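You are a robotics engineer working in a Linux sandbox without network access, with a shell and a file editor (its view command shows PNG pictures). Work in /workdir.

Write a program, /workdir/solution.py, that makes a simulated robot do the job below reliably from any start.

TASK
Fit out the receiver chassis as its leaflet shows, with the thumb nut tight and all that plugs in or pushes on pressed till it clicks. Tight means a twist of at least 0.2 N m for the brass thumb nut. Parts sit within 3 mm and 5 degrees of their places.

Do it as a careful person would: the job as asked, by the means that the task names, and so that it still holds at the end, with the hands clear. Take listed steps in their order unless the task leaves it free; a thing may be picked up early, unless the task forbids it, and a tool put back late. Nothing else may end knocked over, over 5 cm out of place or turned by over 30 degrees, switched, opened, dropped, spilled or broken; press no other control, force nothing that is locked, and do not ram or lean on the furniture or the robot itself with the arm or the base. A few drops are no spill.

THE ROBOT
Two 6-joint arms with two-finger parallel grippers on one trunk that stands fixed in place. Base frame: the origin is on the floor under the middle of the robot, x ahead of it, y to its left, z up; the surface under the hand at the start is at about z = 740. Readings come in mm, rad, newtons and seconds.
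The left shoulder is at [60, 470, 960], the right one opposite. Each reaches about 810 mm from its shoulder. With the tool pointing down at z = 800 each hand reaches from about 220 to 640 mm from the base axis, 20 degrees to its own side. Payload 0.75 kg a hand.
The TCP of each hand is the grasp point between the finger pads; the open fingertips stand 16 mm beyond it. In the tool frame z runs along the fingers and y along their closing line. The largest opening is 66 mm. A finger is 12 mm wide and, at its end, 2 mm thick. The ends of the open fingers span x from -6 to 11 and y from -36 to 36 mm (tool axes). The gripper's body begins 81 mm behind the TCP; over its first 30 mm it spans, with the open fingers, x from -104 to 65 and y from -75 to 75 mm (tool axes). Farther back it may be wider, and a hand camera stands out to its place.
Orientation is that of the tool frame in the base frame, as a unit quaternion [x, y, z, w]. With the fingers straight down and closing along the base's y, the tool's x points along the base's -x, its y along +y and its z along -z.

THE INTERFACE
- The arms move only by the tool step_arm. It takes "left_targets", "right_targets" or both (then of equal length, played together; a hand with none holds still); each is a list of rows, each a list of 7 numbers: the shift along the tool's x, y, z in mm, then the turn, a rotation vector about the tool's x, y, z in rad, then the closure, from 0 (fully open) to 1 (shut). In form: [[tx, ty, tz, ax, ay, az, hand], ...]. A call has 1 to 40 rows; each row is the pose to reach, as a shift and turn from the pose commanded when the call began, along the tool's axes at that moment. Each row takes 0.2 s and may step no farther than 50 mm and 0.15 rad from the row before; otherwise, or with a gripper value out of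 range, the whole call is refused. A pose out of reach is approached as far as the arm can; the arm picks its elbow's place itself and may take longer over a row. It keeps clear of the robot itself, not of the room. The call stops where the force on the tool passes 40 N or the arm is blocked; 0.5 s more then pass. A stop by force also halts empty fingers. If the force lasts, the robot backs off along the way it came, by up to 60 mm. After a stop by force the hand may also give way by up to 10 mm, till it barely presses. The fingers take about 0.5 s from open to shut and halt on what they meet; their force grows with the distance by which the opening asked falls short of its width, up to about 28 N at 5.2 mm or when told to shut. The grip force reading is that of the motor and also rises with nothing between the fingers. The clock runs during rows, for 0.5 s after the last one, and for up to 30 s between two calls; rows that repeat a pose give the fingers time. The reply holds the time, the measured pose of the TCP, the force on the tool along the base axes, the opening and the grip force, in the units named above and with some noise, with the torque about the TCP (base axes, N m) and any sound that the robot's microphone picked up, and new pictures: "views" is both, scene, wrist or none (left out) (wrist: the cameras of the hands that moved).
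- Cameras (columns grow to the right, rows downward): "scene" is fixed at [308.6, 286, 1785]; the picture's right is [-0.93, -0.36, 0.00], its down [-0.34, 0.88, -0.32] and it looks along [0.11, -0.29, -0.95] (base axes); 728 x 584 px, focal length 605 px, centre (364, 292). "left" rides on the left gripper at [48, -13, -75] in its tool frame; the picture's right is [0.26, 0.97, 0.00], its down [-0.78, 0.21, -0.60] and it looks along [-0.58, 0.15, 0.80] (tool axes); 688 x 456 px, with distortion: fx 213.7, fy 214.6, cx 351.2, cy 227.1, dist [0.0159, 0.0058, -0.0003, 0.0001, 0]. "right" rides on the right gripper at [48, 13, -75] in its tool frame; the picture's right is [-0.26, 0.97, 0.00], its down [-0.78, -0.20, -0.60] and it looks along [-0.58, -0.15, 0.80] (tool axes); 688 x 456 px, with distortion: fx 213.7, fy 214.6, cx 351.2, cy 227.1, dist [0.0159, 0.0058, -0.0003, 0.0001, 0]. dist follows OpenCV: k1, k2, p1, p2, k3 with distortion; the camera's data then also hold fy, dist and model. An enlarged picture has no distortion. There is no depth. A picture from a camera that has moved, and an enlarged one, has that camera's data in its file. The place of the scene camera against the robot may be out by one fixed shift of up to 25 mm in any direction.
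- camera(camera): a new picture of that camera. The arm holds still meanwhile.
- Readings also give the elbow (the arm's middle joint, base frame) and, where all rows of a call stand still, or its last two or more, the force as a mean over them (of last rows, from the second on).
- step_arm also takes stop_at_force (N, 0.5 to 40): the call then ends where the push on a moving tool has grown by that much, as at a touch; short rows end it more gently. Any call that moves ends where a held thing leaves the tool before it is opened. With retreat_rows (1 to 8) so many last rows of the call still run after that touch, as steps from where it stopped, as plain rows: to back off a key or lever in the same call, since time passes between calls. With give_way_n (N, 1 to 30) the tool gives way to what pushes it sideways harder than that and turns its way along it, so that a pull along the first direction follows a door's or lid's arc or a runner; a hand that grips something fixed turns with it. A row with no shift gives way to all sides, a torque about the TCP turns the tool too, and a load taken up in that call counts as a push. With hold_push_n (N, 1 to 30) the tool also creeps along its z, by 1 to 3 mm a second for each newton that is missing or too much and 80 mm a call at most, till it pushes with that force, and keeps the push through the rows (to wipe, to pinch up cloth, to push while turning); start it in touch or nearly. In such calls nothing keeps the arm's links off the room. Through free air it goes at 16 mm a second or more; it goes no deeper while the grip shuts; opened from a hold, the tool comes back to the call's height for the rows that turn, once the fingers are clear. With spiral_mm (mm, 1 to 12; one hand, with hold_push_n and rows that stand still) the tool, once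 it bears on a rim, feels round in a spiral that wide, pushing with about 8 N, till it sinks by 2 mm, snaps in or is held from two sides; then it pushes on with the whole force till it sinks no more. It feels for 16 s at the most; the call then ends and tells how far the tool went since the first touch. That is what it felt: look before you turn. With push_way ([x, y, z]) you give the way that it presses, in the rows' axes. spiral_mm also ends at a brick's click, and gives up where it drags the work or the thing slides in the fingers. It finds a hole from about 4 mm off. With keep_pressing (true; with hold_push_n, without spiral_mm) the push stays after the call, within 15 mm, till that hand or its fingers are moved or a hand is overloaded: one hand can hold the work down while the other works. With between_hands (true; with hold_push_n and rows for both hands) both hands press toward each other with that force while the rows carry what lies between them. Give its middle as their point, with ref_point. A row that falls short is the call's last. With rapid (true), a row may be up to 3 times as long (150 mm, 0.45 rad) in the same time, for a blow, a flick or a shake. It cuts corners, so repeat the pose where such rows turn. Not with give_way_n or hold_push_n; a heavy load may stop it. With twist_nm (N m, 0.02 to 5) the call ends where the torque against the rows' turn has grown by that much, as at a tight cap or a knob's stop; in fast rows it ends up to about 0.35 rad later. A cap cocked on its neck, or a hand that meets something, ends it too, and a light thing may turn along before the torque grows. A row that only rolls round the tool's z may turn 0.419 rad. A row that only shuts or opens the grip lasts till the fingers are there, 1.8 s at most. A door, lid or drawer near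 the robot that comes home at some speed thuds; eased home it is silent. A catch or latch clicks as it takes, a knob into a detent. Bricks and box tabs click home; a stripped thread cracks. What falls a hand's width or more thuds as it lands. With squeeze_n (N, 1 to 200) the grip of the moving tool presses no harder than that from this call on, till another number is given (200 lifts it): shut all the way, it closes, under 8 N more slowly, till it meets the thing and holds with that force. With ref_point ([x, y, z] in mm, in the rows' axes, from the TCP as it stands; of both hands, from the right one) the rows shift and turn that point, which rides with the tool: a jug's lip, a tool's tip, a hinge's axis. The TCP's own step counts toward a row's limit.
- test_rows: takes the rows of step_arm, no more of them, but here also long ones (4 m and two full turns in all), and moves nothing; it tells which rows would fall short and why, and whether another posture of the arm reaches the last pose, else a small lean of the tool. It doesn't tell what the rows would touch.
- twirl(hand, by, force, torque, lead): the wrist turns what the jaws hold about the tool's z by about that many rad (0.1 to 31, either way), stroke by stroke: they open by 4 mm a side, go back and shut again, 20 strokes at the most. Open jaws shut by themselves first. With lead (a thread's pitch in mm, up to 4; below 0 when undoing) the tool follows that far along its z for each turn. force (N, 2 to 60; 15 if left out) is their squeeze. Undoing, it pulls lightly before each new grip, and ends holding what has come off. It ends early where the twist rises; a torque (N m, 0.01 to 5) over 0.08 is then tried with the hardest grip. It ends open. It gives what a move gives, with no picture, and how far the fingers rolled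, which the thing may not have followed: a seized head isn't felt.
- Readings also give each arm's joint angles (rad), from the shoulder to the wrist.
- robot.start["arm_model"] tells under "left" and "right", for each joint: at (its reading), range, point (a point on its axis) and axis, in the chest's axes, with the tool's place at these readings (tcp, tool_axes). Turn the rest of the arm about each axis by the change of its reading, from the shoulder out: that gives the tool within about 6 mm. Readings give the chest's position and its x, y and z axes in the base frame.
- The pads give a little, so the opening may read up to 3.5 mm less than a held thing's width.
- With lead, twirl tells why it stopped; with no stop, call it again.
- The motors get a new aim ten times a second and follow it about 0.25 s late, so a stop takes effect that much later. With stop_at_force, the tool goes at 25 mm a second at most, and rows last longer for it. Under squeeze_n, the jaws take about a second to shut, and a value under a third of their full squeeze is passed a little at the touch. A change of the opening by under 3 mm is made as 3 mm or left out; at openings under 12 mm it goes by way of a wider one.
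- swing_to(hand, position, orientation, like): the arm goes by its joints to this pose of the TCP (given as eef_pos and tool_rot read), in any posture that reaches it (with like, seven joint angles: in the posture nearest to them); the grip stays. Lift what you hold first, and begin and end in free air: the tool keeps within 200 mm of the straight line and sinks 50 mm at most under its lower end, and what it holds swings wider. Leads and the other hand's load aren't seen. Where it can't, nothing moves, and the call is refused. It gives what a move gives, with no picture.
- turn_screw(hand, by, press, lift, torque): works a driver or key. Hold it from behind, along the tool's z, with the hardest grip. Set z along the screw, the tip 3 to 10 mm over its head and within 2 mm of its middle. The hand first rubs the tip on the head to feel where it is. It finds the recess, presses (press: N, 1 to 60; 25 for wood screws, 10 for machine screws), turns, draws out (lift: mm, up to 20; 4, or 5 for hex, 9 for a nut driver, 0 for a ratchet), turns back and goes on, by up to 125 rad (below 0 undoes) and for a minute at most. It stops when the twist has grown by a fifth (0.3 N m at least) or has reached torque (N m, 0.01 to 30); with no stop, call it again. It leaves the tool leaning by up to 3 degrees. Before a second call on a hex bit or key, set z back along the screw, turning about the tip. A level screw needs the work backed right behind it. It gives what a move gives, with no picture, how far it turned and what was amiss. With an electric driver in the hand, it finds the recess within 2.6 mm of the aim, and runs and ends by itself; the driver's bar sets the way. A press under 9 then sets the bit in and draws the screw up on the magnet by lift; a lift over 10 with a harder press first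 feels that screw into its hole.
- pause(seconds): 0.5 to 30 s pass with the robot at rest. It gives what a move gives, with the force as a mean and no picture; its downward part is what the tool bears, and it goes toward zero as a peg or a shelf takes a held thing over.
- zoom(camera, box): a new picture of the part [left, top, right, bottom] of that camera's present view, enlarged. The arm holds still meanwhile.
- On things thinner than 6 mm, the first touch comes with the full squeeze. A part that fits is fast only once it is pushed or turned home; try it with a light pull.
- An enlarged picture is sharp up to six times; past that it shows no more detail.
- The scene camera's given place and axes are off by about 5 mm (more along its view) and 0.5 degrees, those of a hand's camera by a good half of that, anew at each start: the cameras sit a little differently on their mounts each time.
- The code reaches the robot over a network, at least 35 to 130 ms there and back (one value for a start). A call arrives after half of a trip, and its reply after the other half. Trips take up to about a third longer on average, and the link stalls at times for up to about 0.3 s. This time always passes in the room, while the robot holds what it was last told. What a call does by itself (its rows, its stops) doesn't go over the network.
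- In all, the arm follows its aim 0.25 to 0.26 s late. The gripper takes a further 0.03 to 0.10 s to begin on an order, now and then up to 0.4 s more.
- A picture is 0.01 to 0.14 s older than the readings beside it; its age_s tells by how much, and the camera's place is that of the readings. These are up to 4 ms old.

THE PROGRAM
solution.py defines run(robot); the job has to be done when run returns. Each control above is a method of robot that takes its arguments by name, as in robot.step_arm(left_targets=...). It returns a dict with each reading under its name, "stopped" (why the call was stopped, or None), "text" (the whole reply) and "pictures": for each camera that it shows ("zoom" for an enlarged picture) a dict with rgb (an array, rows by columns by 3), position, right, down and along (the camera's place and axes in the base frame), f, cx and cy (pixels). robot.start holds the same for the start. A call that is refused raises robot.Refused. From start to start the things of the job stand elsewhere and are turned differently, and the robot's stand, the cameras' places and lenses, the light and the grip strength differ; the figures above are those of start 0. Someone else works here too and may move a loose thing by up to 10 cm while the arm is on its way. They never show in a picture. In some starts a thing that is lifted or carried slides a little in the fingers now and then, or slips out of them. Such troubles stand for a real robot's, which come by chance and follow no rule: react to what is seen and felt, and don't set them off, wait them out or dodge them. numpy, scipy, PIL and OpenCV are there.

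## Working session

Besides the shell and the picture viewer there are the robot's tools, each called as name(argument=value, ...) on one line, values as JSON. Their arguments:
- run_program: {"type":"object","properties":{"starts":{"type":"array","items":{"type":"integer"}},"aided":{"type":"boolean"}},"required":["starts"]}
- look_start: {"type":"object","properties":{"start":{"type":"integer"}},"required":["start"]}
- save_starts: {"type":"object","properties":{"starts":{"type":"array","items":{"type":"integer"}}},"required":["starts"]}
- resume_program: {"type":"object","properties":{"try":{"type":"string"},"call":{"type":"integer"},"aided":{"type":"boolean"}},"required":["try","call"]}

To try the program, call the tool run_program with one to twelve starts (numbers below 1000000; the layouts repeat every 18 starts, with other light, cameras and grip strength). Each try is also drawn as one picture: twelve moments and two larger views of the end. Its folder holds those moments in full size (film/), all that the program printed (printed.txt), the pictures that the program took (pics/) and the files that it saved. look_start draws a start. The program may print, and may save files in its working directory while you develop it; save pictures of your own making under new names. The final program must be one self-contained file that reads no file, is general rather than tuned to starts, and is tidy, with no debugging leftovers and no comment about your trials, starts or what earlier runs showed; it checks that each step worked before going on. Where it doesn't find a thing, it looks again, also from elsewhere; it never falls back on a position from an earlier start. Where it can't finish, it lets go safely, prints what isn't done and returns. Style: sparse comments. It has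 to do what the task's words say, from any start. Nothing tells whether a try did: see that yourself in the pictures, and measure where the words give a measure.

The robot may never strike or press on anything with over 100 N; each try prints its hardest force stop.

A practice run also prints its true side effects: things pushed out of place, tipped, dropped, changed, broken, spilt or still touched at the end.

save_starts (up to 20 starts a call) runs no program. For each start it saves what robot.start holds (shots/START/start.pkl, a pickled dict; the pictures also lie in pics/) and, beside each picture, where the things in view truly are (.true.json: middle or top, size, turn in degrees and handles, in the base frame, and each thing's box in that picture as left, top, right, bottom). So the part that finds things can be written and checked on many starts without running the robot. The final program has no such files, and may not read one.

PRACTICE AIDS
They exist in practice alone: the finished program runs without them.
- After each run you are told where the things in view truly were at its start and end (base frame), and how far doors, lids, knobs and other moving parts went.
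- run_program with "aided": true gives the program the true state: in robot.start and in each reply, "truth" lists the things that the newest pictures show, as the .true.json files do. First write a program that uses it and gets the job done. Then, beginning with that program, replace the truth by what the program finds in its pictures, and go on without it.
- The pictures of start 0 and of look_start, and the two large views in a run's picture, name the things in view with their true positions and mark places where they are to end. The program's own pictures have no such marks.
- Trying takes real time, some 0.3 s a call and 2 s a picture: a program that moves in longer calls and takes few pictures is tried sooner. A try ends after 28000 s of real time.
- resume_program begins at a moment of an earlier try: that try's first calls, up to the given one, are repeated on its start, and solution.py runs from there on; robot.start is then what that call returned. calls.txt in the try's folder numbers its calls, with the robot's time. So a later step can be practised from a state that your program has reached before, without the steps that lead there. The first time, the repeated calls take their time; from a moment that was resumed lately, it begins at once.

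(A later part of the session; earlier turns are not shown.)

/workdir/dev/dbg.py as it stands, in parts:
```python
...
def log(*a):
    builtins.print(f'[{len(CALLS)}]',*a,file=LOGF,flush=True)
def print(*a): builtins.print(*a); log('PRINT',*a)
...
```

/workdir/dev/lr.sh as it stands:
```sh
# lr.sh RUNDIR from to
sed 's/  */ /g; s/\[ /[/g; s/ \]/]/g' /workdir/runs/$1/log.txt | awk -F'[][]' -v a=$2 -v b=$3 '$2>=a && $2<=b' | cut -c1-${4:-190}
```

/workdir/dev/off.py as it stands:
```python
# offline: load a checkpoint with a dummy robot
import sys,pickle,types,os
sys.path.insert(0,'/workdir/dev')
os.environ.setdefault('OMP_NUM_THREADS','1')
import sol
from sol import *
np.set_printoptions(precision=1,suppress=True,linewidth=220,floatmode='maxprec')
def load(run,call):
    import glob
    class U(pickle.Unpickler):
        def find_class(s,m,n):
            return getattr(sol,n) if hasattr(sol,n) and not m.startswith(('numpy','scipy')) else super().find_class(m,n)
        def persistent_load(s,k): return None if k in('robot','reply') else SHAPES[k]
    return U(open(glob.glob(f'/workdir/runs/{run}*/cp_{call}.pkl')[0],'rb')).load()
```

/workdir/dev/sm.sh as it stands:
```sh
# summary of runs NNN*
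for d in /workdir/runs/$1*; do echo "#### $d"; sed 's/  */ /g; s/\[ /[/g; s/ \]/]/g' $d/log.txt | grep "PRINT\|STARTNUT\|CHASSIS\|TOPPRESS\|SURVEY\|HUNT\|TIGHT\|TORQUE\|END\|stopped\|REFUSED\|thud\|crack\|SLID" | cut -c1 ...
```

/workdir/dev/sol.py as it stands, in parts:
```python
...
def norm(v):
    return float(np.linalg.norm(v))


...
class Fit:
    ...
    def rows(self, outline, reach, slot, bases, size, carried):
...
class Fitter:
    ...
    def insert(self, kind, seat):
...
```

run_program(starts=[35,36,37,38,39,40,43,44,45,48,49,50])

```text
start 35: the program ran to its end; ended at 1864 s after 915 calls; force stops 0; side effects: none; picture: runs/033_start35/film.png
truly, at the start (base frame, mm): ring transformer middle [323.0, 139.0, 754.0], turned -73.0 degrees; clamping plate middle [405.0, 333.0, 746.0], turned -106.0 degrees; brass thumb nut middle [512.0, 258.0, 747.0], turned -83.0 degrees; small black knob middle [318.0, -110.0, 749.0], turned -75.0 degrees; small black knob middle [457.0, -287.0, 749.0], turned -103.0 degrees; brown tuning knob middle [520.0, -190.0, 749.0], turned -98.0 degrees; cream voltage plug middle [484.0, 323.0, 758.0], turned -54.0 degrees; red coil middle [399.0, -112.0, 769.0], turned -39.0 degrees; yellow coil middle [582.0, -262.0, 769.0], turned -24.0 degrees; green coil middle [507.0, -300.0, 769.0], turned 15.0 degrees; copper coil can middle [581.0, -177.0, 775.0], turned 60.0 degrees; copper coil can middle [453.0, 232.0, 775.0], turned 56.0 degrees; big blue capacitor middle [572.0, 246.0, 778.0], turned 136.0 degrees; short clear tube middle [663.0, 253.0, 778.0], turned -170.0 degrees; short clear tube middle [638.0, -262.0, 778.0], turned -160.0 degrees; silver screening can middle [708.0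, -158.0, 781.0], turned -97.0 degrees
truly, at the end (base frame, mm): ring transformer middle [601.0, 136.0, 801.0], turned -4.0 degrees; clamping plate middle [600.0, 136.0, 821.0], turned -143.0 degrees; brass thumb nut middle [601.0, 136.0, 835.0], turned -18.0 degrees; small black knob middle [476.0, 1.0, 799.0], turned -57.0 degrees; small black knob middle [476.0, -51.0, 799.0], turned -45.0 degrees; brown tuning knob middle [477.0, -105.0, 799.0], turned -88.0 degrees; cream voltage plug middle [605.0, 70.0, 806.0], turned -81.0 degrees; red coil middle [477.0, 155.0, 817.0], turned -36.0 degrees; yellow coil middle [477.0, 107.0, 817.0], turned 45.0 degrees; green coil middle [477.0, 59.0, 817.0], turned 82.0 degrees; copper coil can middle [543.0, -56.0, 823.0], turned 72.0 degrees; copper coil can middle [542.0, 48.0, 823.0], turned 86.0 degrees; big blue capacitor middle [606.0, -46.0, 826.0], turned 117.0 degrees; short clear tube middle [542.0, -4.0, 826.0], turned 151.0 degrees; short clear tube middle [543.0, -108.0, 826.0], turned -145.0 degrees; silver screening can middle [542.0, -4.0, 828.0], turned -50.0 degrees
yellow coil: the yellow coil isn't where it was
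red tube: the arm was stopped in row 4 (left hand): the held thing left the tool; the commanded pose is now the measured one
red tube: the red tube is nowhere to be seen
red tube: the red tube is nowhere to be seen
red tube: the red tube is nowhere to be seen
red tube: the red tube isn't where it was
Stopped: the red tube isn't where it was. Not done: red tube (ECH3)

start 36: the program ran to its end; ended at 1691 s after 856 calls; force stops 0; side effects: none; picture: runs/033_start36/film.png
truly, at the start (base frame, mm): ring transformer middle [380.0, 247.0, 754.0], turned -77.0 degrees; clamping plate middle [361.0, 328.0, 746.0], turned -119.0 degrees; brass thumb nut middle [405.0, 131.0, 747.0], turned -73.0 degrees; small black knob middle [395.0, -87.0, 749.0], turned -129.0 degrees; small black knob middle [368.0, -219.0, 749.0], turned -116.0 degrees; brown tuning knob middle [398.0, -280.0, 749.0], turned -107.0 degrees; cream voltage plug middle [450.0, 277.0, 758.0], turned -56.0 degrees; red coil middle [518.0, -191.0, 769.0], turned -52.0 degrees; yellow coil middle [577.0, -276.0, 769.0], turned -33.0 degrees; green coil middle [496.0, -270.0, 769.0], turned 38.0 degrees; copper coil can middle [577.0, -201.0, 775.0], turned 66.0 degrees; copper coil can middle [587.0, 350.0, 775.0], turned 85.0 degrees; big blue capacitor middle [577.0, 241.0, 778.0], turned 127.0 degrees; short clear tube middle [642.0, 248.0, 778.0], turned 168.0 degrees; short clear tube middle [644.0, -218.0, 778.0], turned -155.0 degrees; silver screening can middle [704.0, -206.0, 781.0], turned -94.0 degrees
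truly, at the end (base frame, mm): ring transformer middle [602.0, 136.0, 801.0], turned -26.0 degrees; clamping plate middle [601.0, 137.0, 821.0], turned -174.0 degrees; brass thumb nut middle [602.0, 136.0, 835.0], turned -84.0 degrees; small black knob middle [476.0, 1.0, 799.0], turned -118.0 degrees; small black knob middle [477.0, -51.0, 799.0], turned -71.0 degrees; brown tuning knob middle [477.0, -105.0, 799.0], turned -95.0 degrees; cream voltage plug middle [606.0, 70.0, 806.0], turned 0.0 degrees; red coil middle [477.0, 155.0, 817.0], turned -24.0 degrees; yellow coil middle [478.0, 107.0, 817.0], turned 43.0 degrees; green coil middle [478.0, 59.0, 817.0], turned 106.0 degrees; copper coil can middle [543.0, -56.0, 823.0], turned 79.0 degrees; copper coil can middle [542.0, 48.0, 823.0], turned 60.0 degrees; big blue capacitor middle [607.0, -46.0, 826.0], turned 116.0 degrees; short clear tube middle [542.0, -4.0, 826.0], turned 134.0 degrees; short clear tube middle [543.0, -108.0, 826.0], turned -141.0 degrees; silver screening can middle [542.0, -4.0, 828.0], turned -53.0 degrees
red coil: the red coil isn't where it was

start 37: the program ran to its end; ended at 1718 s after 845 calls; force stops 0; side effects: none; picture: runs/033_start37/film.png
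truly, at the start (base frame, mm): ring transformer middle [395.0, 244.0, 754.0], turned -64.0 degrees; clamping plate middle [386.0, 346.0, 746.0], turned -72.0 degrees; brass thumb nut middle [467.0, 226.0, 747.0], turned -104.0 degrees; small black knob middle [314.0, -53.0, 749.0], turned -127.0 degrees; small black knob middle [502.0, -245.0, 749.0], turned -77.0 degrees; brown tuning knob middle [358.0, -212.0, 749.0], turned -77.0 degrees; cream voltage plug middle [496.0, 349.0, 758.0], turned -101.0 degrees; red coil middle [506.0, -179.0, 769.0], turned -52.0 degrees; yellow coil middle [575.0, -244.0, 769.0], turned -16.0 degrees; green coil middle [391.0, -153.0, 769.0], turned 47.0 degrees; copper coil can middle [576.0, -179.0, 775.0], turned 55.0 degrees; copper coil can middle [562.0, 310.0, 775.0], turned 92.0 degrees; big blue capacitor middle [578.0, 238.0, 778.0], turned 132.0 degrees; short clear tube middle [671.0, 271.0, 778.0], turned 146.0 degrees; short clear tube middle [635.0, -294.0, 778.0], turned -179.0 degrees; silver screening can middle [692.0, -111.0, 781.0], turned -66.0 degrees
truly, at the end (base frame, mm): ring transformer middle [603.0, 135.0, 801.0], turned -10.0 degrees; clamping plate middle [602.0, 136.0, 821.0], turned -111.0 degrees; brass thumb nut middle [603.0, 136.0, 835.0], turned -56.0 degrees; small black knob middle [477.0, 1.0, 799.0], turned -112.0 degrees; small black knob middle [477.0, -51.0, 799.0], turned -61.0 degrees; brown tuning knob middle [478.0, -105.0, 799.0], turned -46.0 degrees; cream voltage plug middle [607.0, 70.0, 806.0], turned -120.0 degrees; red coil middle [478.0, 155.0, 817.0], turned -8.0 degrees; yellow coil middle [479.0, 107.0, 817.0], turned 65.0 degrees; green coil middle [479.0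, 59.0, 817.0], turned 95.0 degrees; copper coil can middle [543.0, -57.0, 823.0], turned 65.0 degrees; copper coil can middle [543.0, 47.0, 823.0], turned 70.0 degrees; big blue capacitor middle [607.0, -46.0, 826.0], turned 129.0 degrees; short clear tube middle [543.0, -5.0, 826.0], turned 109.0 degrees; short clear tube middle [544.0, -109.0, 826.0], turned -160.0 degrees; silver screening can middle [543.0, -5.0, 828.0], turned -30.0 degrees
red coil: the red coil isn't where it was
capacitor: the hand's camera doesn't show what it should

start 38: the program ran to its end; ended at 1615 s after 839 calls; force stops 0; side effects: none; picture: runs/033_start38/film.png
truly, at the start (base frame, mm): ring transformer middle [379.0, 223.0, 754.0], turned -90.0 degrees; clamping plate middle [390.0, 339.0, 746.0], turned -98.0 degrees; brass thumb nut middle [473.0, 234.0, 747.0], turned -116.0 degrees; small black knob middle [327.0, -84.0, 749.0], turned -126.0 degrees; small black knob middle [431.0, -213.0, 749.0], turned -107.0 degrees; brown tuning knob middle [363.0, -271.0, 749.0], turned -125.0 degrees; cream voltage plug middle [487.0, 316.0, 758.0], turned -108.0 degrees; red coil middle [501.0, -194.0, 769.0], turned -60.0 degrees; yellow coil middle [622.0, -297.0, 769.0], turned -39.0 degrees; green coil middle [531.0, -267.0, 769.0], turned 24.0 degrees; copper coil can middle [581.0, -190.0, 775.0], turned 62.0 degrees; copper coil can middle [583.0, 314.0, 775.0], turned 87.0 degrees; big blue capacitor middle [584.0, 225.0, 778.0], turned 133.0 degrees; short clear tube middle [643.0, 264.0, 778.0], turned 173.0 degrees; short clear tube middle [641.0, -227.0, 778.0], turned 175.0 degrees; silver screening can middle [695.0, -204.0, 781.0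], turned -92.0 degrees
truly, at the end (base frame, mm): ring transformer middle [600.0, 137.0, 801.0], turned -111.0 degrees; clamping plate middle [599.0, 138.0, 821.0], turned -138.0 degrees; brass thumb nut middle [599.0, 138.0, 835.0], turned -55.0 degrees; small black knob middle [475.0, 2.0, 799.0], turned -109.0 degrees; small black knob middle [475.0, -50.0, 799.0], turned -57.0 degrees; brown tuning knob middle [476.0, -104.0, 799.0], turned -68.0 degrees; cream voltage plug middle [604.0, 72.0, 806.0], turned -124.0 degrees; red coil middle [475.0, 156.0, 817.0], turned 4.0 degrees; yellow coil middle [476.0, 108.0, 817.0], turned 47.0 degrees; green coil middle [476.0, 60.0, 817.0], turned 20.0 degrees; copper coil can middle [541.0, -55.0, 823.0], turned 75.0 degrees; copper coil can middle [540.0, 49.0, 823.0], turned 94.0 degrees; big blue capacitor middle [605.0, -44.0, 826.0], turned 144.0 degrees; short clear tube middle [541.0, -3.0, 826.0], turned 145.0 degrees; short clear tube middle [542.0, -107.0, 826.0], turned -172.0 degrees; silver screening can middle [541.0, -3.0, 828.0], turned -49.0 degrees
yellow tube: the arm was stopped in row 5 (right hand): the held thing left the tool; the commanded pose is now the measured one

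start 39: the program ran to its end; ended at 1625 s after 829 calls; force stops 0; side effects: none; picture: runs/033_start39/film.png
truly, at the start (base frame, mm): ring transformer middle [340.0, 174.0, 754.0], turned -79.0 degrees; clamping plate middle [372.0, 306.0, 746.0], turned -85.0 degrees; brass thumb nut middle [496.0, 241.0, 747.0], turned -98.0 degrees; small black knob middle [353.0, -73.0, 749.0], turned -76.0 degrees; small black knob middle [444.0, -255.0, 749.0], turned -106.0 degrees; brown tuning knob middle [366.0, -167.0, 749.0], turned -105.0 degrees; cream voltage plug middle [509.0, 293.0, 758.0], turned -94.0 degrees; red coil middle [506.0, -192.0, 769.0], turned -58.0 degrees; yellow coil middle [561.0, -308.0, 769.0], turned -3.0 degrees; green coil middle [501.0, -287.0, 769.0], turned 27.0 degrees; copper coil can middle [582.0, -198.0, 775.0], turned 50.0 degrees; copper coil can middle [574.0, 315.0, 775.0], turned 106.0 degrees; big blue capacitor middle [579.0, 246.0, 778.0], turned 120.0 degrees; short clear tube middle [676.0, 160.0, 778.0], turned 165.0 degrees; short clear tube middle [631.0, -271.0, 778.0], turned -160.0 degrees; silver screening can middle [693.0, -89.0, 781.0], turned -118.0 degrees
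truly, at the end (base frame, mm): ring transformer middle [603.0, 135.0, 801.0], turned -106.0 degrees; clamping plate middle [602.0, 136.0, 821.0], turned -49.0 degrees; brass thumb nut middle [602.0, 136.0, 835.0], turned -18.0 degrees; small black knob middle [477.0, 1.0, 799.0], turned -61.0 degrees; small black knob middle [477.0, -51.0, 799.0], turned -91.0 degrees; brown tuning knob middle [477.0, -105.0, 799.0], turned -95.0 degrees; cream voltage plug middle [606.0, 70.0, 806.0], turned -49.0 degrees; red coil middle [478.0, 155.0, 817.0], turned -12.0 degrees; yellow coil middle [478.0, 107.0, 817.0], turned 83.0 degrees; green coil middle [478.0, 59.0, 817.0], turned 26.0 degrees; copper coil can middle [543.0, -57.0, 823.0], turned 63.0 degrees; copper coil can middle [543.0, 47.0, 823.0], turned 83.0 degrees; big blue capacitor middle [607.0, -46.0, 826.0], turned 91.0 degrees; short clear tube middle [543.0, -5.0, 826.0], turned 165.0 degrees; short clear tube middle [543.0, -109.0, 826.0], turned -143.0 degrees; silver screening can middle [543.0, -5.0, 828.0], turned -94.0 degrees
yellow tube: the arm was stopped in row 5 (right hand): the held thing left the tool; the commanded pose is now the measured one

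start 40: the program ran to its end; ended at 1196 s after 530 calls; force stops 0; side effects: none; picture: runs/033_start40/film.png
truly, at the start (base frame, mm): ring transformer middle [414.0, 247.0, 754.0], turned -88.0 degrees; clamping plate middle [434.0, 356.0, 746.0], turned -67.0 degrees; brass thumb nut middle [400.0, 173.0, 747.0], turned -125.0 degrees; small black knob middle [397.0, -80.0, 749.0], turned -63.0 degrees; small black knob middle [424.0, -175.0, 749.0], turned -59.0 degrees; brown tuning knob middle [334.0, -184.0, 749.0], turned -62.0 degrees; cream voltage plug middle [503.0, 349.0, 758.0], turned -71.0 degrees; red coil middle [512.0, -187.0, 769.0], turned -47.0 degrees; yellow coil middle [572.0, -256.0, 769.0], turned -24.0 degrees; green coil middle [510.0, -260.0, 769.0], turned 31.0 degrees; copper coil can middle [578.0, -192.0, 775.0], turned 58.0 degrees; copper coil can middle [566.0, 350.0, 775.0], turned 103.0 degrees; big blue capacitor middle [588.0, 233.0, 778.0], turned 138.0 degrees; short clear tube middle [641.0, 229.0, 778.0], turned 179.0 degrees; short clear tube middle [657.0, -225.0, 778.0], turned 178.0 degrees; silver screening can middle [710.0, -192.0, 781.0], turned -90.0 degrees
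truly, at the end (base frame, mm): ring transformer middle [601.0, 135.0, 801.0], turned -36.0 degrees; clamping plate middle [602.0, 136.0, 821.0], turned -121.0 degrees; brass thumb nut middle [602.0, 135.0, 835.0], turned -128.0 degrees; small black knob middle [477.0, 1.0, 799.0], turned -51.0 degrees; small black knob middle [477.0, -51.0, 799.0], turned -10.0 degrees; brown tuning knob middle [411.0, -242.0, 757.0], turned -79.0 degrees; cream voltage plug middle [503.0, 349.0, 758.0], turned -71.0 degrees; red coil middle [512.0, -187.0, 769.0], turned -47.0 degrees; yellow coil middle [572.0, -256.0, 769.0], turned -24.0 degrees; green coil middle [510.0, -260.0, 769.0], turned 31.0 degrees; copper coil can middle [578.0, -192.0, 775.0], turned 58.0 degrees; copper coil can middle [566.0, 350.0, 775.0], turned 103.0 degrees; big blue capacitor middle [588.0, 233.0, 778.0], turned 138.0 degrees; short clear tube middle [641.0, 229.0, 778.0], turned 179.0 degrees; short clear tube middle [657.0, -225.0, 778.0], turned 178.0 degrees; silver screening can middle [710.0, -192.0, 781.0], turned -90.0 degrees
nut: the nut isn't where it was
nut: the nut isn't where it was
brown knob: the arm was stopped in row 9 (left hand): the held thing left the tool; the commanded pose is now the measured one
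brown knob: the brown knob is nowhere to be seen
brown knob: the brown knob is nowhere to be seen
brown knob: the brown knob is nowhere to be seen
brown knob: the brown knob is nowhere to be seen
Stopped: the brown knob is nowhere to be seen. Not done: brown knob (tuning), voltage plug (volts), green coil (short), yellow coil (medium), red coil (long), capacitor (32uF), copper can (IF2), copper can (IF1), short tube (EF1), short tube (EF2), screen (EF1), screen (EF2), tall tube (EL3), yellow tube (AZ1), red tube (ECH3)

start 43: the program ran to its end; ended at 1484 s after 714 calls; force stops 0; side effects: none; picture: runs/033_start43/film.png
truly, at the start (base frame, mm): ring transformer middle [433.0, 241.0, 754.0], turned -100.0 degrees; clamping plate middle [345.0, 250.0, 746.0], turned -59.0 degrees; brass thumb nut middle [507.0, 247.0, 747.0], turned -116.0 degrees; small black knob middle [420.0, -183.0, 749.0], turned -128.0 degrees; small black knob middle [332.0, -133.0, 749.0], turned -125.0 degrees; brown tuning knob middle [352.0, -224.0, 749.0], turned -52.0 degrees; cream voltage plug middle [477.0, 318.0, 758.0], turned -111.0 degrees; red coil middle [391.0, -102.0, 769.0], turned -37.0 degrees; yellow coil middle [581.0, -256.0, 769.0], turned -17.0 degrees; green coil middle [507.0, -261.0, 769.0], turned 0.0 degrees; copper coil can middle [582.0, -192.0, 775.0], turned 63.0 degrees; copper coil can middle [586.0, 299.0, 775.0], turned 96.0 degrees; big blue capacitor middle [578.0, 238.0, 778.0], turned 132.0 degrees; short clear tube middle [643.0, 234.0, 778.0], turned 169.0 degrees; short clear tube middle [643.0, -262.0, 778.0], turned -152.0 degrees; silver screening can middle [696.0, -200.0, 781.0], turned -80.0 degrees
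truly, at the end (base frame, mm): ring transformer middle [602.0, 135.0, 801.0], turned -49.0 degrees; clamping plate middle [601.0, 136.0, 821.0], turned -10.0 degrees; brass thumb nut middle [602.0, 136.0, 835.0], turned -65.0 degrees; small black knob middle [477.0, -51.0, 799.0], turned -121.0 degrees; small black knob middle [477.0, 1.0, 799.0], turned -109.0 degrees; brown tuning knob middle [477.0, -105.0, 799.0], turned -1.0 degrees; cream voltage plug middle [606.0, 70.0, 806.0], turned -149.0 degrees; red coil middle [478.0, 155.0, 817.0], turned -15.0 degrees; yellow coil middle [478.0, 107.0, 817.0], turned 65.0 degrees; green coil middle [478.0, 59.0, 817.0], turned -3.0 degrees; copper coil can middle [543.0, -57.0, 823.0], turned 76.0 degrees; copper coil can middle [542.0, 47.0, 823.0], turned 75.0 degrees; big blue capacitor middle [607.0, -46.0, 826.0], turned -168.0 degrees; short clear tube middle [543.0, -5.0, 826.0], turned 139.0 degrees; short clear tube middle [543.0, -109.0, 826.0], turned -136.0 degrees; silver screening can middle [543.0, -5.0, 828.0], turned -57.0 degrees

start 44: the program ran to its end; ended at 1832 s after 891 calls; force stops 0; side effects: none; picture: runs/033_start44/film.png
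truly, at the start (base frame, mm): ring transformer middle [324.0, 50.0, 754.0], turned -111.0 degrees; clamping plate middle [381.0, 196.0, 746.0], turned -125.0 degrees; brass thumb nut middle [516.0, 118.0, 747.0], turned -107.0 degrees; small black knob middle [361.0, -192.0, 749.0], turned -95.0 degrees; small black knob middle [417.0, -333.0, 749.0], turned -53.0 degrees; brown tuning knob middle [317.0, -330.0, 749.0], turned -122.0 degrees; cream voltage plug middle [502.0, 211.0, 758.0], turned -105.0 degrees; red coil middle [508.0, -288.0, 769.0], turned -49.0 degrees; yellow coil middle [573.0, -379.0, 769.0], turned -23.0 degrees; green coil middle [484.0, -390.0, 769.0], turned -3.0 degrees; copper coil can middle [572.0, -294.0, 775.0], turned 61.0 degrees; copper coil can middle [580.0, 198.0, 775.0], turned 105.0 degrees; big blue capacitor middle [585.0, 136.0, 778.0], turned 135.0 degrees; short clear tube middle [703.0, 93.0, 778.0], turned -174.0 degrees; short clear tube middle [641.0, -365.0, 778.0], turned -134.0 degrees; silver screening can middle [694.0, -269.0, 781.0], turned -78.0 degrees
truly, at the end (base frame, mm): ring transformer middle [592.0, 43.0, 801.0], turned -97.0 degrees; clamping plate middle [591.0, 43.0, 821.0], turned -143.0 degrees; brass thumb nut middle [592.0, 43.0, 835.0], turned -139.0 degrees; small black knob middle [472.0, -97.0, 799.0], turned -94.0 degrees; small black knob middle [475.0, -149.0, 799.0], turned -30.0 degrees; brown tuning knob middle [477.0, -203.0, 799.0], turned -98.0 degrees; cream voltage plug middle [599.0, -23.0, 806.0], turned -118.0 degrees; red coil middle [467.0, 57.0, 817.0], turned 50.0 degrees; yellow coil middle [469.0, 9.0, 817.0], turned 36.0 degrees; green coil middle [471.0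, -39.0, 817.0], turned 73.0 degrees; copper coil can middle [541.0, -152.0, 823.0], turned 76.0 degrees; copper coil can middle [536.0, -48.0, 823.0], turned 115.0 degrees; big blue capacitor middle [604.0, -139.0, 826.0], turned 89.0 degrees; short clear tube middle [538.0, -100.0, 826.0], turned 146.0 degrees; short clear tube middle [543.0, -204.0, 826.0], turned -104.0 degrees; silver screening can middle [538.0, -100.0, 828.0], turned -37.0 degrees
nut: the arm was stopped in row 5 (left hand): the held thing left the tool; the commanded pose is now the measured one
nut: there is no clear way

start 45: the program ran to its end; ended at 1565 s after 770 calls; force stops 0; side effects: none; picture: runs/033_start45/film.png
truly, at the start (base frame, mm): ring transformer middle [352.0, 176.0, 754.0], turned -99.0 degrees; clamping plate middle [348.0, 310.0, 746.0], turned -60.0 degrees; brass thumb nut middle [438.0, 230.0, 747.0], turned -68.0 degrees; small black knob middle [320.0, -126.0, 749.0], turned -82.0 degrees; small black knob middle [465.0, -269.0, 749.0], turned -90.0 degrees; brown tuning knob middle [377.0, -192.0, 749.0], turned -97.0 degrees; cream voltage plug middle [492.0, 315.0, 758.0], turned -67.0 degrees; red coil middle [499.0, -177.0, 769.0], turned -51.0 degrees; yellow coil middle [596.0, -277.0, 769.0], turned -4.0 degrees; green coil middle [515.0, -243.0, 769.0], turned 32.0 degrees; copper coil can middle [578.0, -192.0, 775.0], turned 58.0 degrees; copper coil can middle [572.0, 298.0, 775.0], turned 105.0 degrees; big blue capacitor middle [584.0, 239.0, 778.0], turned 130.0 degrees; short clear tube middle [699.0, 136.0, 778.0], turned 146.0 degrees; short clear tube middle [649.0, -272.0, 778.0], turned -147.0 degrees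; silver screening can middle [689.0, -201.0, 781.0], turned -85.0 degrees
truly, at the end (base frame, mm): ring transformer middle [602.0, 136.0, 801.0], turned -35.0 degrees; clamping plate middle [602.0, 137.0, 821.0], turned -19.0 degrees; brass thumb nut middle [602.0, 136.0, 835.0], turned -14.0 degrees; small black knob middle [477.0, 2.0, 799.0], turned -62.0 degrees; small black knob middle [477.0, -50.0, 799.0], turned -67.0 degrees; brown tuning knob middle [477.0, -104.0, 799.0], turned -58.0 degrees; cream voltage plug middle [606.0, 70.0, 806.0], turned -103.0 degrees; red coil middle [478.0, 156.0, 817.0], turned -9.0 degrees; yellow coil middle [478.0, 108.0, 817.0], turned 83.0 degrees; green coil middle [478.0, 60.0, 817.0], turned 88.0 degrees; copper coil can middle [543.0, -56.0, 823.0], turned 71.0 degrees; copper coil can middle [542.0, 48.0, 823.0], turned 83.0 degrees; big blue capacitor middle [607.0, -46.0, 826.0], turned 153.0 degrees; short clear tube middle [543.0, -4.0, 826.0], turned 119.0 degrees; short clear tube middle [543.0, -108.0, 826.0], turned -129.0 degrees; silver screening can middle [543.0, -4.0, 828.0], turned -42.0 degrees
capacitor: the arm was stopped in row 5 (left hand): the held thing left the tool; the commanded pose is now the measured one

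start 48: the program ran to its end; ended at 1713 s after 806 calls; force stops 0; side effects: none; picture: runs/033_start48/film.png
truly, at the start (base frame, mm): ring transformer middle [342.0, 122.0, 754.0], turned -76.0 degrees; clamping plate middle [400.0, 338.0, 746.0], turned -96.0 degrees; brass thumb nut middle [467.0, 224.0, 747.0], turned -77.0 degrees; small black knob middle [361.0, -175.0, 749.0], turned -80.0 degrees; small black knob middle [426.0, -175.0, 749.0], turned -91.0 degrees; brown tuning knob middle [321.0, -232.0, 749.0], turned -98.0 degrees; cream voltage plug middle [563.0, 346.0, 758.0], turned -67.0 degrees; red coil middle [503.0, -185.0, 769.0], turned -47.0 degrees; yellow coil middle [580.0, -269.0, 769.0], turned -8.0 degrees; green coil middle [487.0, -297.0, 769.0], turned 12.0 degrees; copper coil can middle [579.0, -196.0, 775.0], turned 53.0 degrees; copper coil can middle [586.0, 291.0, 775.0], turned 86.0 degrees; big blue capacitor middle [571.0, 226.0, 778.0], turned 137.0 degrees; short clear tube middle [642.0, 257.0, 778.0], turned 137.0 degrees; short clear tube middle [630.0, -305.0, 778.0], turned -170.0 degrees; silver screening can middle [704.0, -178.0, 781.0], turned -88.0 degrees
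truly, at the end (base frame, mm): ring transformer middle [602.0, 136.0, 801.0], turned -17.0 degrees; clamping plate middle [603.0, 136.0, 821.0], turned -137.0 degrees; brass thumb nut middle [603.0, 136.0, 835.0], turned -9.0 degrees; small black knob middle [477.0, 1.0, 799.0], turned -34.0 degrees; small black knob middle [477.0, -51.0, 799.0], turned -77.0 degrees; brown tuning knob middle [478.0, -105.0, 799.0], turned -128.0 degrees; cream voltage plug middle [607.0, 70.0, 806.0], turned -79.0 degrees; red coil middle [479.0, 155.0, 817.0], turned -2.0 degrees; yellow coil middle [479.0, 107.0, 817.0], turned 73.0 degrees; green coil middle [479.0, 59.0, 817.0], turned 14.0 degrees; copper coil can middle [543.0, -56.0, 823.0], turned 66.0 degrees; copper coil can middle [543.0, 48.0, 823.0], turned 54.0 degrees; big blue capacitor middle [607.0, -46.0, 826.0], turned -169.0 degrees; short clear tube middle [543.0, -4.0, 826.0], turned 103.0 degrees; short clear tube middle [544.0, -108.0, 826.0], turned -154.0 degrees; silver screening can middle [543.0, -4.0, 828.0], turned -48.0 degrees
black knob: the black knob isn't where it was
short tube: the arm was stopped in row 5 (right hand): the held thing left the tool; the commanded pose is now the measured one

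start 49: the program ran to its end; ended at 1660 s after 807 calls; force stops 0; side effects: none; picture: runs/033_start49/film.png
truly, at the start (base frame, mm): ring transformer middle [400.0, 225.0, 754.0], turned -91.0 degrees; clamping plate middle [385.0, 331.0, 746.0], turned -105.0 degrees; brass thumb nut middle [527.0, 254.0, 747.0], turned -88.0 degrees; small black knob middle [406.0, -95.0, 749.0], turned -111.0 degrees; small black knob middle [408.0, -143.0, 749.0], turned -99.0 degrees; brown tuning knob middle [362.0, -275.0, 749.0], turned -73.0 degrees; cream voltage plug middle [464.0, 259.0, 758.0], turned -108.0 degrees; red coil middle [516.0, -194.0, 769.0], turned -59.0 degrees; yellow coil middle [578.0, -257.0, 769.0], turned -16.0 degrees; green coil middle [390.0, -201.0, 769.0], turned 48.0 degrees; copper coil can middle [579.0, -180.0, 775.0], turned 59.0 degrees; copper coil can middle [543.0, 352.0, 775.0], turned 87.0 degrees; big blue capacitor middle [579.0, 242.0, 778.0], turned 132.0 degrees; short clear tube middle [660.0, 248.0, 778.0], turned 140.0 degrees; short clear tube middle [636.0, -239.0, 778.0], turned -162.0 degrees; silver screening can middle [697.0, -188.0, 781.0], turned -94.0 degrees
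truly, at the end (base frame, mm): ring transformer middle [603.0, 135.0, 801.0], turned -44.0 degrees; clamping plate middle [603.0, 136.0, 821.0], turned -143.0 degrees; brass thumb nut middle [603.0, 136.0, 835.0], turned -83.0 degrees; small black knob middle [477.0, 1.0, 799.0], turned -112.0 degrees; small black knob middle [477.0, -51.0, 799.0], turned -111.0 degrees; brown tuning knob middle [477.0, -105.0, 799.0], turned -35.0 degrees; cream voltage plug middle [607.0, 70.0, 806.0], turned -57.0 degrees; red coil middle [478.0, 155.0, 817.0], turned -12.0 degrees; yellow coil middle [479.0, 107.0, 817.0], turned 65.0 degrees; green coil middle [479.0, 59.0, 817.0], turned 103.0 degrees; copper coil can middle [543.0, -57.0, 823.0], turned 71.0 degrees; copper coil can middle [543.0, 47.0, 823.0], turned 32.0 degrees; big blue capacitor middle [607.0, -46.0, 826.0], turned 143.0 degrees; short clear tube middle [543.0, -5.0, 826.0], turned 109.0 degrees; short clear tube middle [543.0, -109.0, 826.0], turned -147.0 degrees; silver screening can middle [543.0, -5.0, 828.0], turned -52.0 degrees
transformer: the transformer isn't where it was
plate: the arm was stopped in row 8 (left hand): the held thing left the tool; the commanded pose is now the measured one

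start 50: the program ran to its end; ended at 1633 s after 808 calls; force stops 0; side effects: none; picture: runs/033_start50/film.png
truly, at the start (base frame, mm): ring transformer middle [324.0, 203.0, 754.0], turned -67.0 degrees; clamping plate middle [386.0, 295.0, 746.0], turned -96.0 degrees; brass thumb nut middle [510.0, 221.0, 747.0], turned -86.0 degrees; small black knob middle [458.0, -181.0, 749.0], turned -94.0 degrees; small black knob middle [478.0, -247.0, 749.0], turned -85.0 degrees; brown tuning knob middle [327.0, -229.0, 749.0], turned -83.0 degrees; cream voltage plug middle [531.0, 341.0, 758.0], turned -99.0 degrees; red coil middle [507.0, -199.0, 769.0], turned -75.0 degrees; yellow coil middle [590.0, -296.0, 769.0], turned -47.0 degrees; green coil middle [395.0, -158.0, 769.0], turned 26.0 degrees; copper coil can middle [580.0, -186.0, 775.0], turned 66.0 degrees; copper coil can middle [459.0, 252.0, 775.0], turned 78.0 degrees; big blue capacitor middle [568.0, 241.0, 778.0], turned 127.0 degrees; short clear tube middle [696.0, 156.0, 778.0], turned 156.0 degrees; short clear tube middle [647.0, -282.0, 778.0], turned -164.0 degrees; silver screening can middle [708.0, -172.0, 781.0], turned -82.0 degrees
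truly, at the end (base frame, mm): ring transformer middle [603.0, 136.0, 801.0], turned -5.0 degrees; clamping plate middle [603.0, 136.0, 821.0], turned -82.0 degrees; brass thumb nut middle [603.0, 135.0, 835.0], turned -49.0 degrees; small black knob middle [477.0, 1.0, 799.0], turned -132.0 degrees; small black knob middle [477.0, -51.0, 799.0], turned -107.0 degrees; brown tuning knob middle [477.0, -105.0, 799.0], turned -34.0 degrees; cream voltage plug middle [607.0, 69.0, 806.0], turned -148.0 degrees; red coil middle [479.0, 155.0, 817.0], turned -37.0 degrees; yellow coil middle [479.0, 107.0, 817.0], turned 38.0 degrees; green coil middle [479.0, 59.0, 817.0], turned 78.0 degrees; copper coil can middle [543.0, -57.0, 823.0], turned 76.0 degrees; copper coil can middle [543.0, 47.0, 823.0], turned 26.0 degrees; big blue capacitor middle [607.0, -47.0, 826.0], turned 108.0 degrees; short clear tube middle [543.0, -5.0, 826.0], turned 116.0 degrees; short clear tube middle [543.0, -109.0, 826.0], turned -145.0 degrees; silver screening can middle [543.0, -5.0, 828.0], turned -32.0 degrees
```

```bash
cd /workdir; sh dev/sm.sh 033 130 | grep -v "TORQUE\|SURVEY.*missing \[\] weak \[\]\|END\|PRINT.*stopped"
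```

```text
#### /workdir/runs/033_start35
[274] TIGHT 0.52 70 grip 33.6
[438] PRINT yellow coil: the yellow coil isn't where it was
[813] * stopped in row 4 (left hand): the held thing left the tool; the commanded pose is now the measured one
[826] SURVEY [555. 24.6] 0.016 missing ['red tube'] weak []
[841] HUNT 15 missing ['red tube'] []
[841] PRINT red tube: the red tube is nowhere to be seen
[853] SURVEY [555. 24.6] 0.016 missing ['red tube'] weak []
[868] HUNT 15 missing ['red tube'] []
[868] PRINT red tube: the red tube is nowhere to be seen
[880] SURVEY [555. 24.6] 0.016 missing ['red tube'] weak []
[894] HUNT 14 missing ['red tube'] []
[894] PRINT red tube: the red tube is nowhere to be seen
[906] SURVEY [555. 24.6] 0.016 missing ['red tube'] weak []
[911] HUNT 5 missing [] [('red tube', np.float32(0.66), [790.0, 280.0])]
[912] PRINT red tube: the red tube isn't where it was
[912] PRINT Stopped: the red tube isn't where it was. Not done: red tube (ECH3)
snaps 16 done 19
#### /workdir/runs/033_start36
[284] TIGHT 0.07 81 grip 33.8
[359] TIGHT 0.38 72 grip 33.7
[543] PRINT red coil: the red coil isn't where it was
snaps 17 done 20
#### /workdir/runs/033_start37
[271] TIGHT 0.33 69 grip 33.7
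[452] PRINT red coil: the red coil isn't where it was
[511] look l ov 0.68 ch 0.68/154 d 3.7 7 CHASSIS [2.6 -1.7 -4.5] | held 0.68/122 [0. -0. 0.2] [15. 10.]
[512] PRINT capacitor: the hand's camera doesn't show what it should
snaps 17 done 20
#### /workdir/runs/033_start38
[293] TIGHT 0.10 89 grip 29.6
[336] TIGHT 0.29 40 grip 29.4
[498] look r ov 0.67 ch 0.63/447 d 0.4 4 CHASSIS [0.7 1.6 13.6] | held 0.65/132 [0.4 0. 0.2] [-1. -1.]
[556] look l ov 0.69 ch 0.71/155 d 0.4 1 CHASSIS [-0.7 -0.2 -5.2] | capacitor 0.69/93 d [-0.6 -0.3 -0.]
[774] * stopped in row 5 (right hand): the held thing left the tool; the commanded pose is now the measured one
snaps 17 done 20
#### /workdir/runs/033_start39
[85] STARTNUT 5.9
[255] TIGHT 0.34 69 grip 33.6
[753] * stopped in row 5 (right hand): the held thing left the tool; the commanded pose is now the measured one
snaps 17 done 20
#### /workdir/runs/033_start40
[78] PRINT nut: the nut isn't where it was
[90] SURVEY [547.5 27.] 0.008 missing [] weak [('nut', np.float32(0.65), [591.0, -272.0])]
[92] PRINT nut: the nut isn't where it was
[104] SURVEY [547.5 27.] 0.009 missing ['nut'] weak []
[105] HUNT 1 missing [] [('nut', np.float32(0.99), [403.0, 173.0])]
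[305] TIGHT 0.13 81 grip 31.4
[348] TIGHT 0.36 40 grip 31.6
[415] * stopped in row 9 (left hand): the held thing left the tool; the commanded pose is now the measured one
[428] SURVEY [547. 27.1] 0.012 missing ['brown knob'] weak []
[443] HUNT 15 missing ['brown knob'] []
[443] PRINT brown knob: the brown knob is nowhere to be seen
[456] SURVEY [547. 27.1] 0.012 missing ['brown knob'] weak []
[471] HUNT 15 missing ['brown knob'] []
[471] PRINT brown knob: the brown knob is nowhere to be seen
[484] SURVEY [547. 27.1] 0.012 missing ['brown knob'] weak []
[499] HUNT 15 missing ['brown knob'] []
[499] PRINT brown knob: the brown knob is nowhere to be seen
[512] SURVEY [547. 27.1] 0.012 missing ['brown knob'] weak []
[527] HUNT 15 missing ['brown knob'] []
[527] PRINT brown knob: the brown knob is nowhere to be seen
[527] PRINT Stopped: the brown knob is nowhere to be seen. Not done: brown knob (tuning), voltage plug (volts), green coil (short)
snaps 2 done 5
#### /workdir/runs/033_start43
[269] TIGHT 0.34 60 grip 33.5
[585] TOPPRESS screen
snaps 17 done 20
#### /workdir/runs/033_start44
[69] * stopped in row 5 (left hand): the held thing left the tool; the commanded pose is now the measured one
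[89] PRINT nut: there is no clear way
[202] look l ov 0.76 ch 0.76/376 d 0.4 2 CHASSIS [-1.1 -0.1 17.2] | nut 0.70/59 d [-3. 1. -0.1]
[268] look l ov 0.75 ch 0.74/376 d 0.4 2 CHASSIS [-1. 0.4 21.2] | nut 0.66/62 d [-3.4 1.6 -0.3]
[354] look l ov 0.74 ch 0.72/446 d 1.2 5 CHASSIS [-2.7 3. 12.] | nut 0.56/58 d [-4.1 3.7 -0.1]
[363] TIGHT 0.32 70 grip 33.5
snaps 17 done 20
#### /workdir/runs/033_start45
[282] TIGHT 0.45 75 grip 33.6
[467] * stopped in row 5 (left hand): the held thing left the tool; the commanded pose is now the measured one
snaps 17 done 20
#### /workdir/runs/033_start48
[266] TIGHT 0.29 60 grip 33.7
[299] PRINT black knob: the black knob isn't where it was
[364] TOPPRESS brown knob
[612] * stopped in row 5 (right hand): the held thing left the tool; the commanded pose is now the measured one
snaps 17 done 20
#### /workdir/runs/033_start49
[26] PRINT transformer: the transformer isn't where it was
[71] * heard: thud|stopped in row 8 (left hand): the held thing left the tool; the commanded pose is now the measured one
[307] TIGHT 0.36 70 grip 33.6
snaps 17 done 20
#### /workdir/runs/033_start50
[120] STARTNUT 5.3
[302] TIGHT 0.34 74 grip 28.6
snaps 17 done 20
```

```bash
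cd /workdir && cat > dev/q3.py <<'E'
import sys,glob; sys.path.insert(0,'/workdir/dev')
from off import *
for run in sorted(glob.glob('/workdir/runs/'+sys.argv[1]+'*')):
    C,L=pickle.load(open(run+'/log.pkl','rb'))
    for n,(name,kw,r) in enumerate(C):
        if r.get('stopped') and 'left the tool' in r['stopped']:
            side='left' if 'left_targets' in kw else 'right'; rows=np.array(kw[side+'_targets']); p=C[n-1][2]; 
            j=max(i for i in range(n) if C[i][0]=='step_arm' and C[i][2][side+'_opening']>C[i+1][2].get(side+'_opening',99)+5) 
            print(run[-7:],n+1,'since grip',n-j-1,r['stopped'][:22],'rows',len(rows),'len',np.linalg.norm(rows[:,:3],axis=1)[[0,-1]],'from',np.array(p[side+'_eef_pos']),'to',np.array(r[side+'_eef_pos']),'op',p[side+'_opening'],r[side+'_opening'],'dt %.1f'%(r['t']-p['t']))
E
python3 dev/q3.py 033; sh dev/lr.sh 033_start35 850 920 150 | tail -32
```

```text
start35 813 since grip 0 stopped in row 4 (left rows 22 len [ 21.1 281. ] from [749.3 287.7 856.4] to [751.1 284.6 933.9] op 21.0 0.0 dt 2.4
start38 774 since grip 0 stopped in row 5 (righ rows 5 len [23.6 42.4] from [ 691.2 -142.   836.6] to [ 689.  -141.3  855.5] op 21.3 0.0 dt 1.6
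start39 753 since grip 0 stopped in row 5 (righ rows 5 len [27.5 46. ] from [ 646.9 -199.4  829. ] to [ 646.  -199.8  849.3] op 21.5 0.0 dt 1.5
start40 415 since grip 0 stopped in row 9 (left rows 15 len [ 10.7 176.1] from [ 340.8 -172.6  778.2] to [ 418.1 -134.9  838.8] op 30.6 0.0 dt 2.9
start44 69 since grip 0 stopped in row 5 (left rows 5 len [20.  38.3] from [514.9 120.5 761.2] to [513.3 120.2 784.9] op 23.7 0.0 dt 2.3
start45 467 since grip 0 stopped in row 5 (left rows 40 len [ 19.2 298. ] from [576.5 236.7 833.7] to [578.5 236.4 921. ] op 30.7 0.0 dt 2.9
start48 612 since grip 0 stopped in row 5 (righ rows 5 len [11.7 30.4] from [ 630.9 -309.4  817.4] to [ 630.1 -308.8  841.7] op 21.0 0.0 dt 1.5
start49 71 since grip 0 stopped in row 8 (left rows 35 len [ 20.  309.8] from [384.5 325.3 788.7] to [389.4 324.6 880.3] op 16.7 0.0 dt 2.7
[866] look r ov 0.80 ch 0.80/57 d 0.1 1
[867] look r ov 0.63 ch 0.63/208 d 0.3 4
[868] look r ov 0.00 ch 0.00/0 d 0.2 3
[868] HUNT 15 missing ['red tube'] []
[868] PRINT red tube: the red tube is nowhere to be seen
[880] SURVEY [555. 24.6] 0.016 missing ['red tube'] weak []
[881] look l ov 0.75 ch 0.75/603 d 0.4 1
[882] look l ov 0.74 ch 0.74/439 d 0.2 1
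[883] look l ov 0.77 ch 0.77/258 d 0.2 1
[884] look l ov 0.74 ch 0.74/85 d 0.2 2
[885] look l ov 0.71 ch 0.71/260 d 0.2 2
[886] look l ov 0.00 ch 0.00/0 d 0.3 2
[889] look r ov 0.72 ch 0.72/604 d 0.3 1
[890] look r ov 0.72 ch 0.72/395 d 0.3 2
[891] look r ov 0.78 ch 0.78/235 d 0.5 1
[892] look r ov 0.80 ch 0.80/60 d 0.6 4
[893] look r ov 0.61 ch 0.61/203 d 0.9 4
[894] look r ov 0.00 ch 0.00/0 d 0.2 2
[894] HUNT 14 missing ['red tube'] []
[894] PRINT red tube: the red tube is nowhere to be seen
[906] SURVEY [555. 24.6] 0.016 missing ['red tube'] weak []
[907] look l ov 0.74 ch 0.74/615 d 0.4 2
[908] look l ov 0.73 ch 0.73/420 d 0.3 2
[909] look l ov 0.76 ch 0.76/274 d 0.4 1
[910] look l ov 0.72 ch 0.72/80 d 0.5 2
[911] look l ov 0.70 ch 0.70/258 d 0.4 2
[911] HUNT 5 missing [] [('red tube', np.float32(0.66), [790.0, 280.0])]
[911] ===== red tube ECH3 left t60 -20 +30 c4 [790.2 279.5 740.] [553.8 98.6 788.]
[912] look l ov 0.09 ch 0.00/0 d 0.1 2 | red tube 0.09/66 d [0. 0. 0.]
[912] PRINT red tube: the red tube isn't where it was
[912] PRINT Stopped: the red tube isn't where it was. Not done: red tube (ECH3)
[915] END t [1864.4] cpu 124
```

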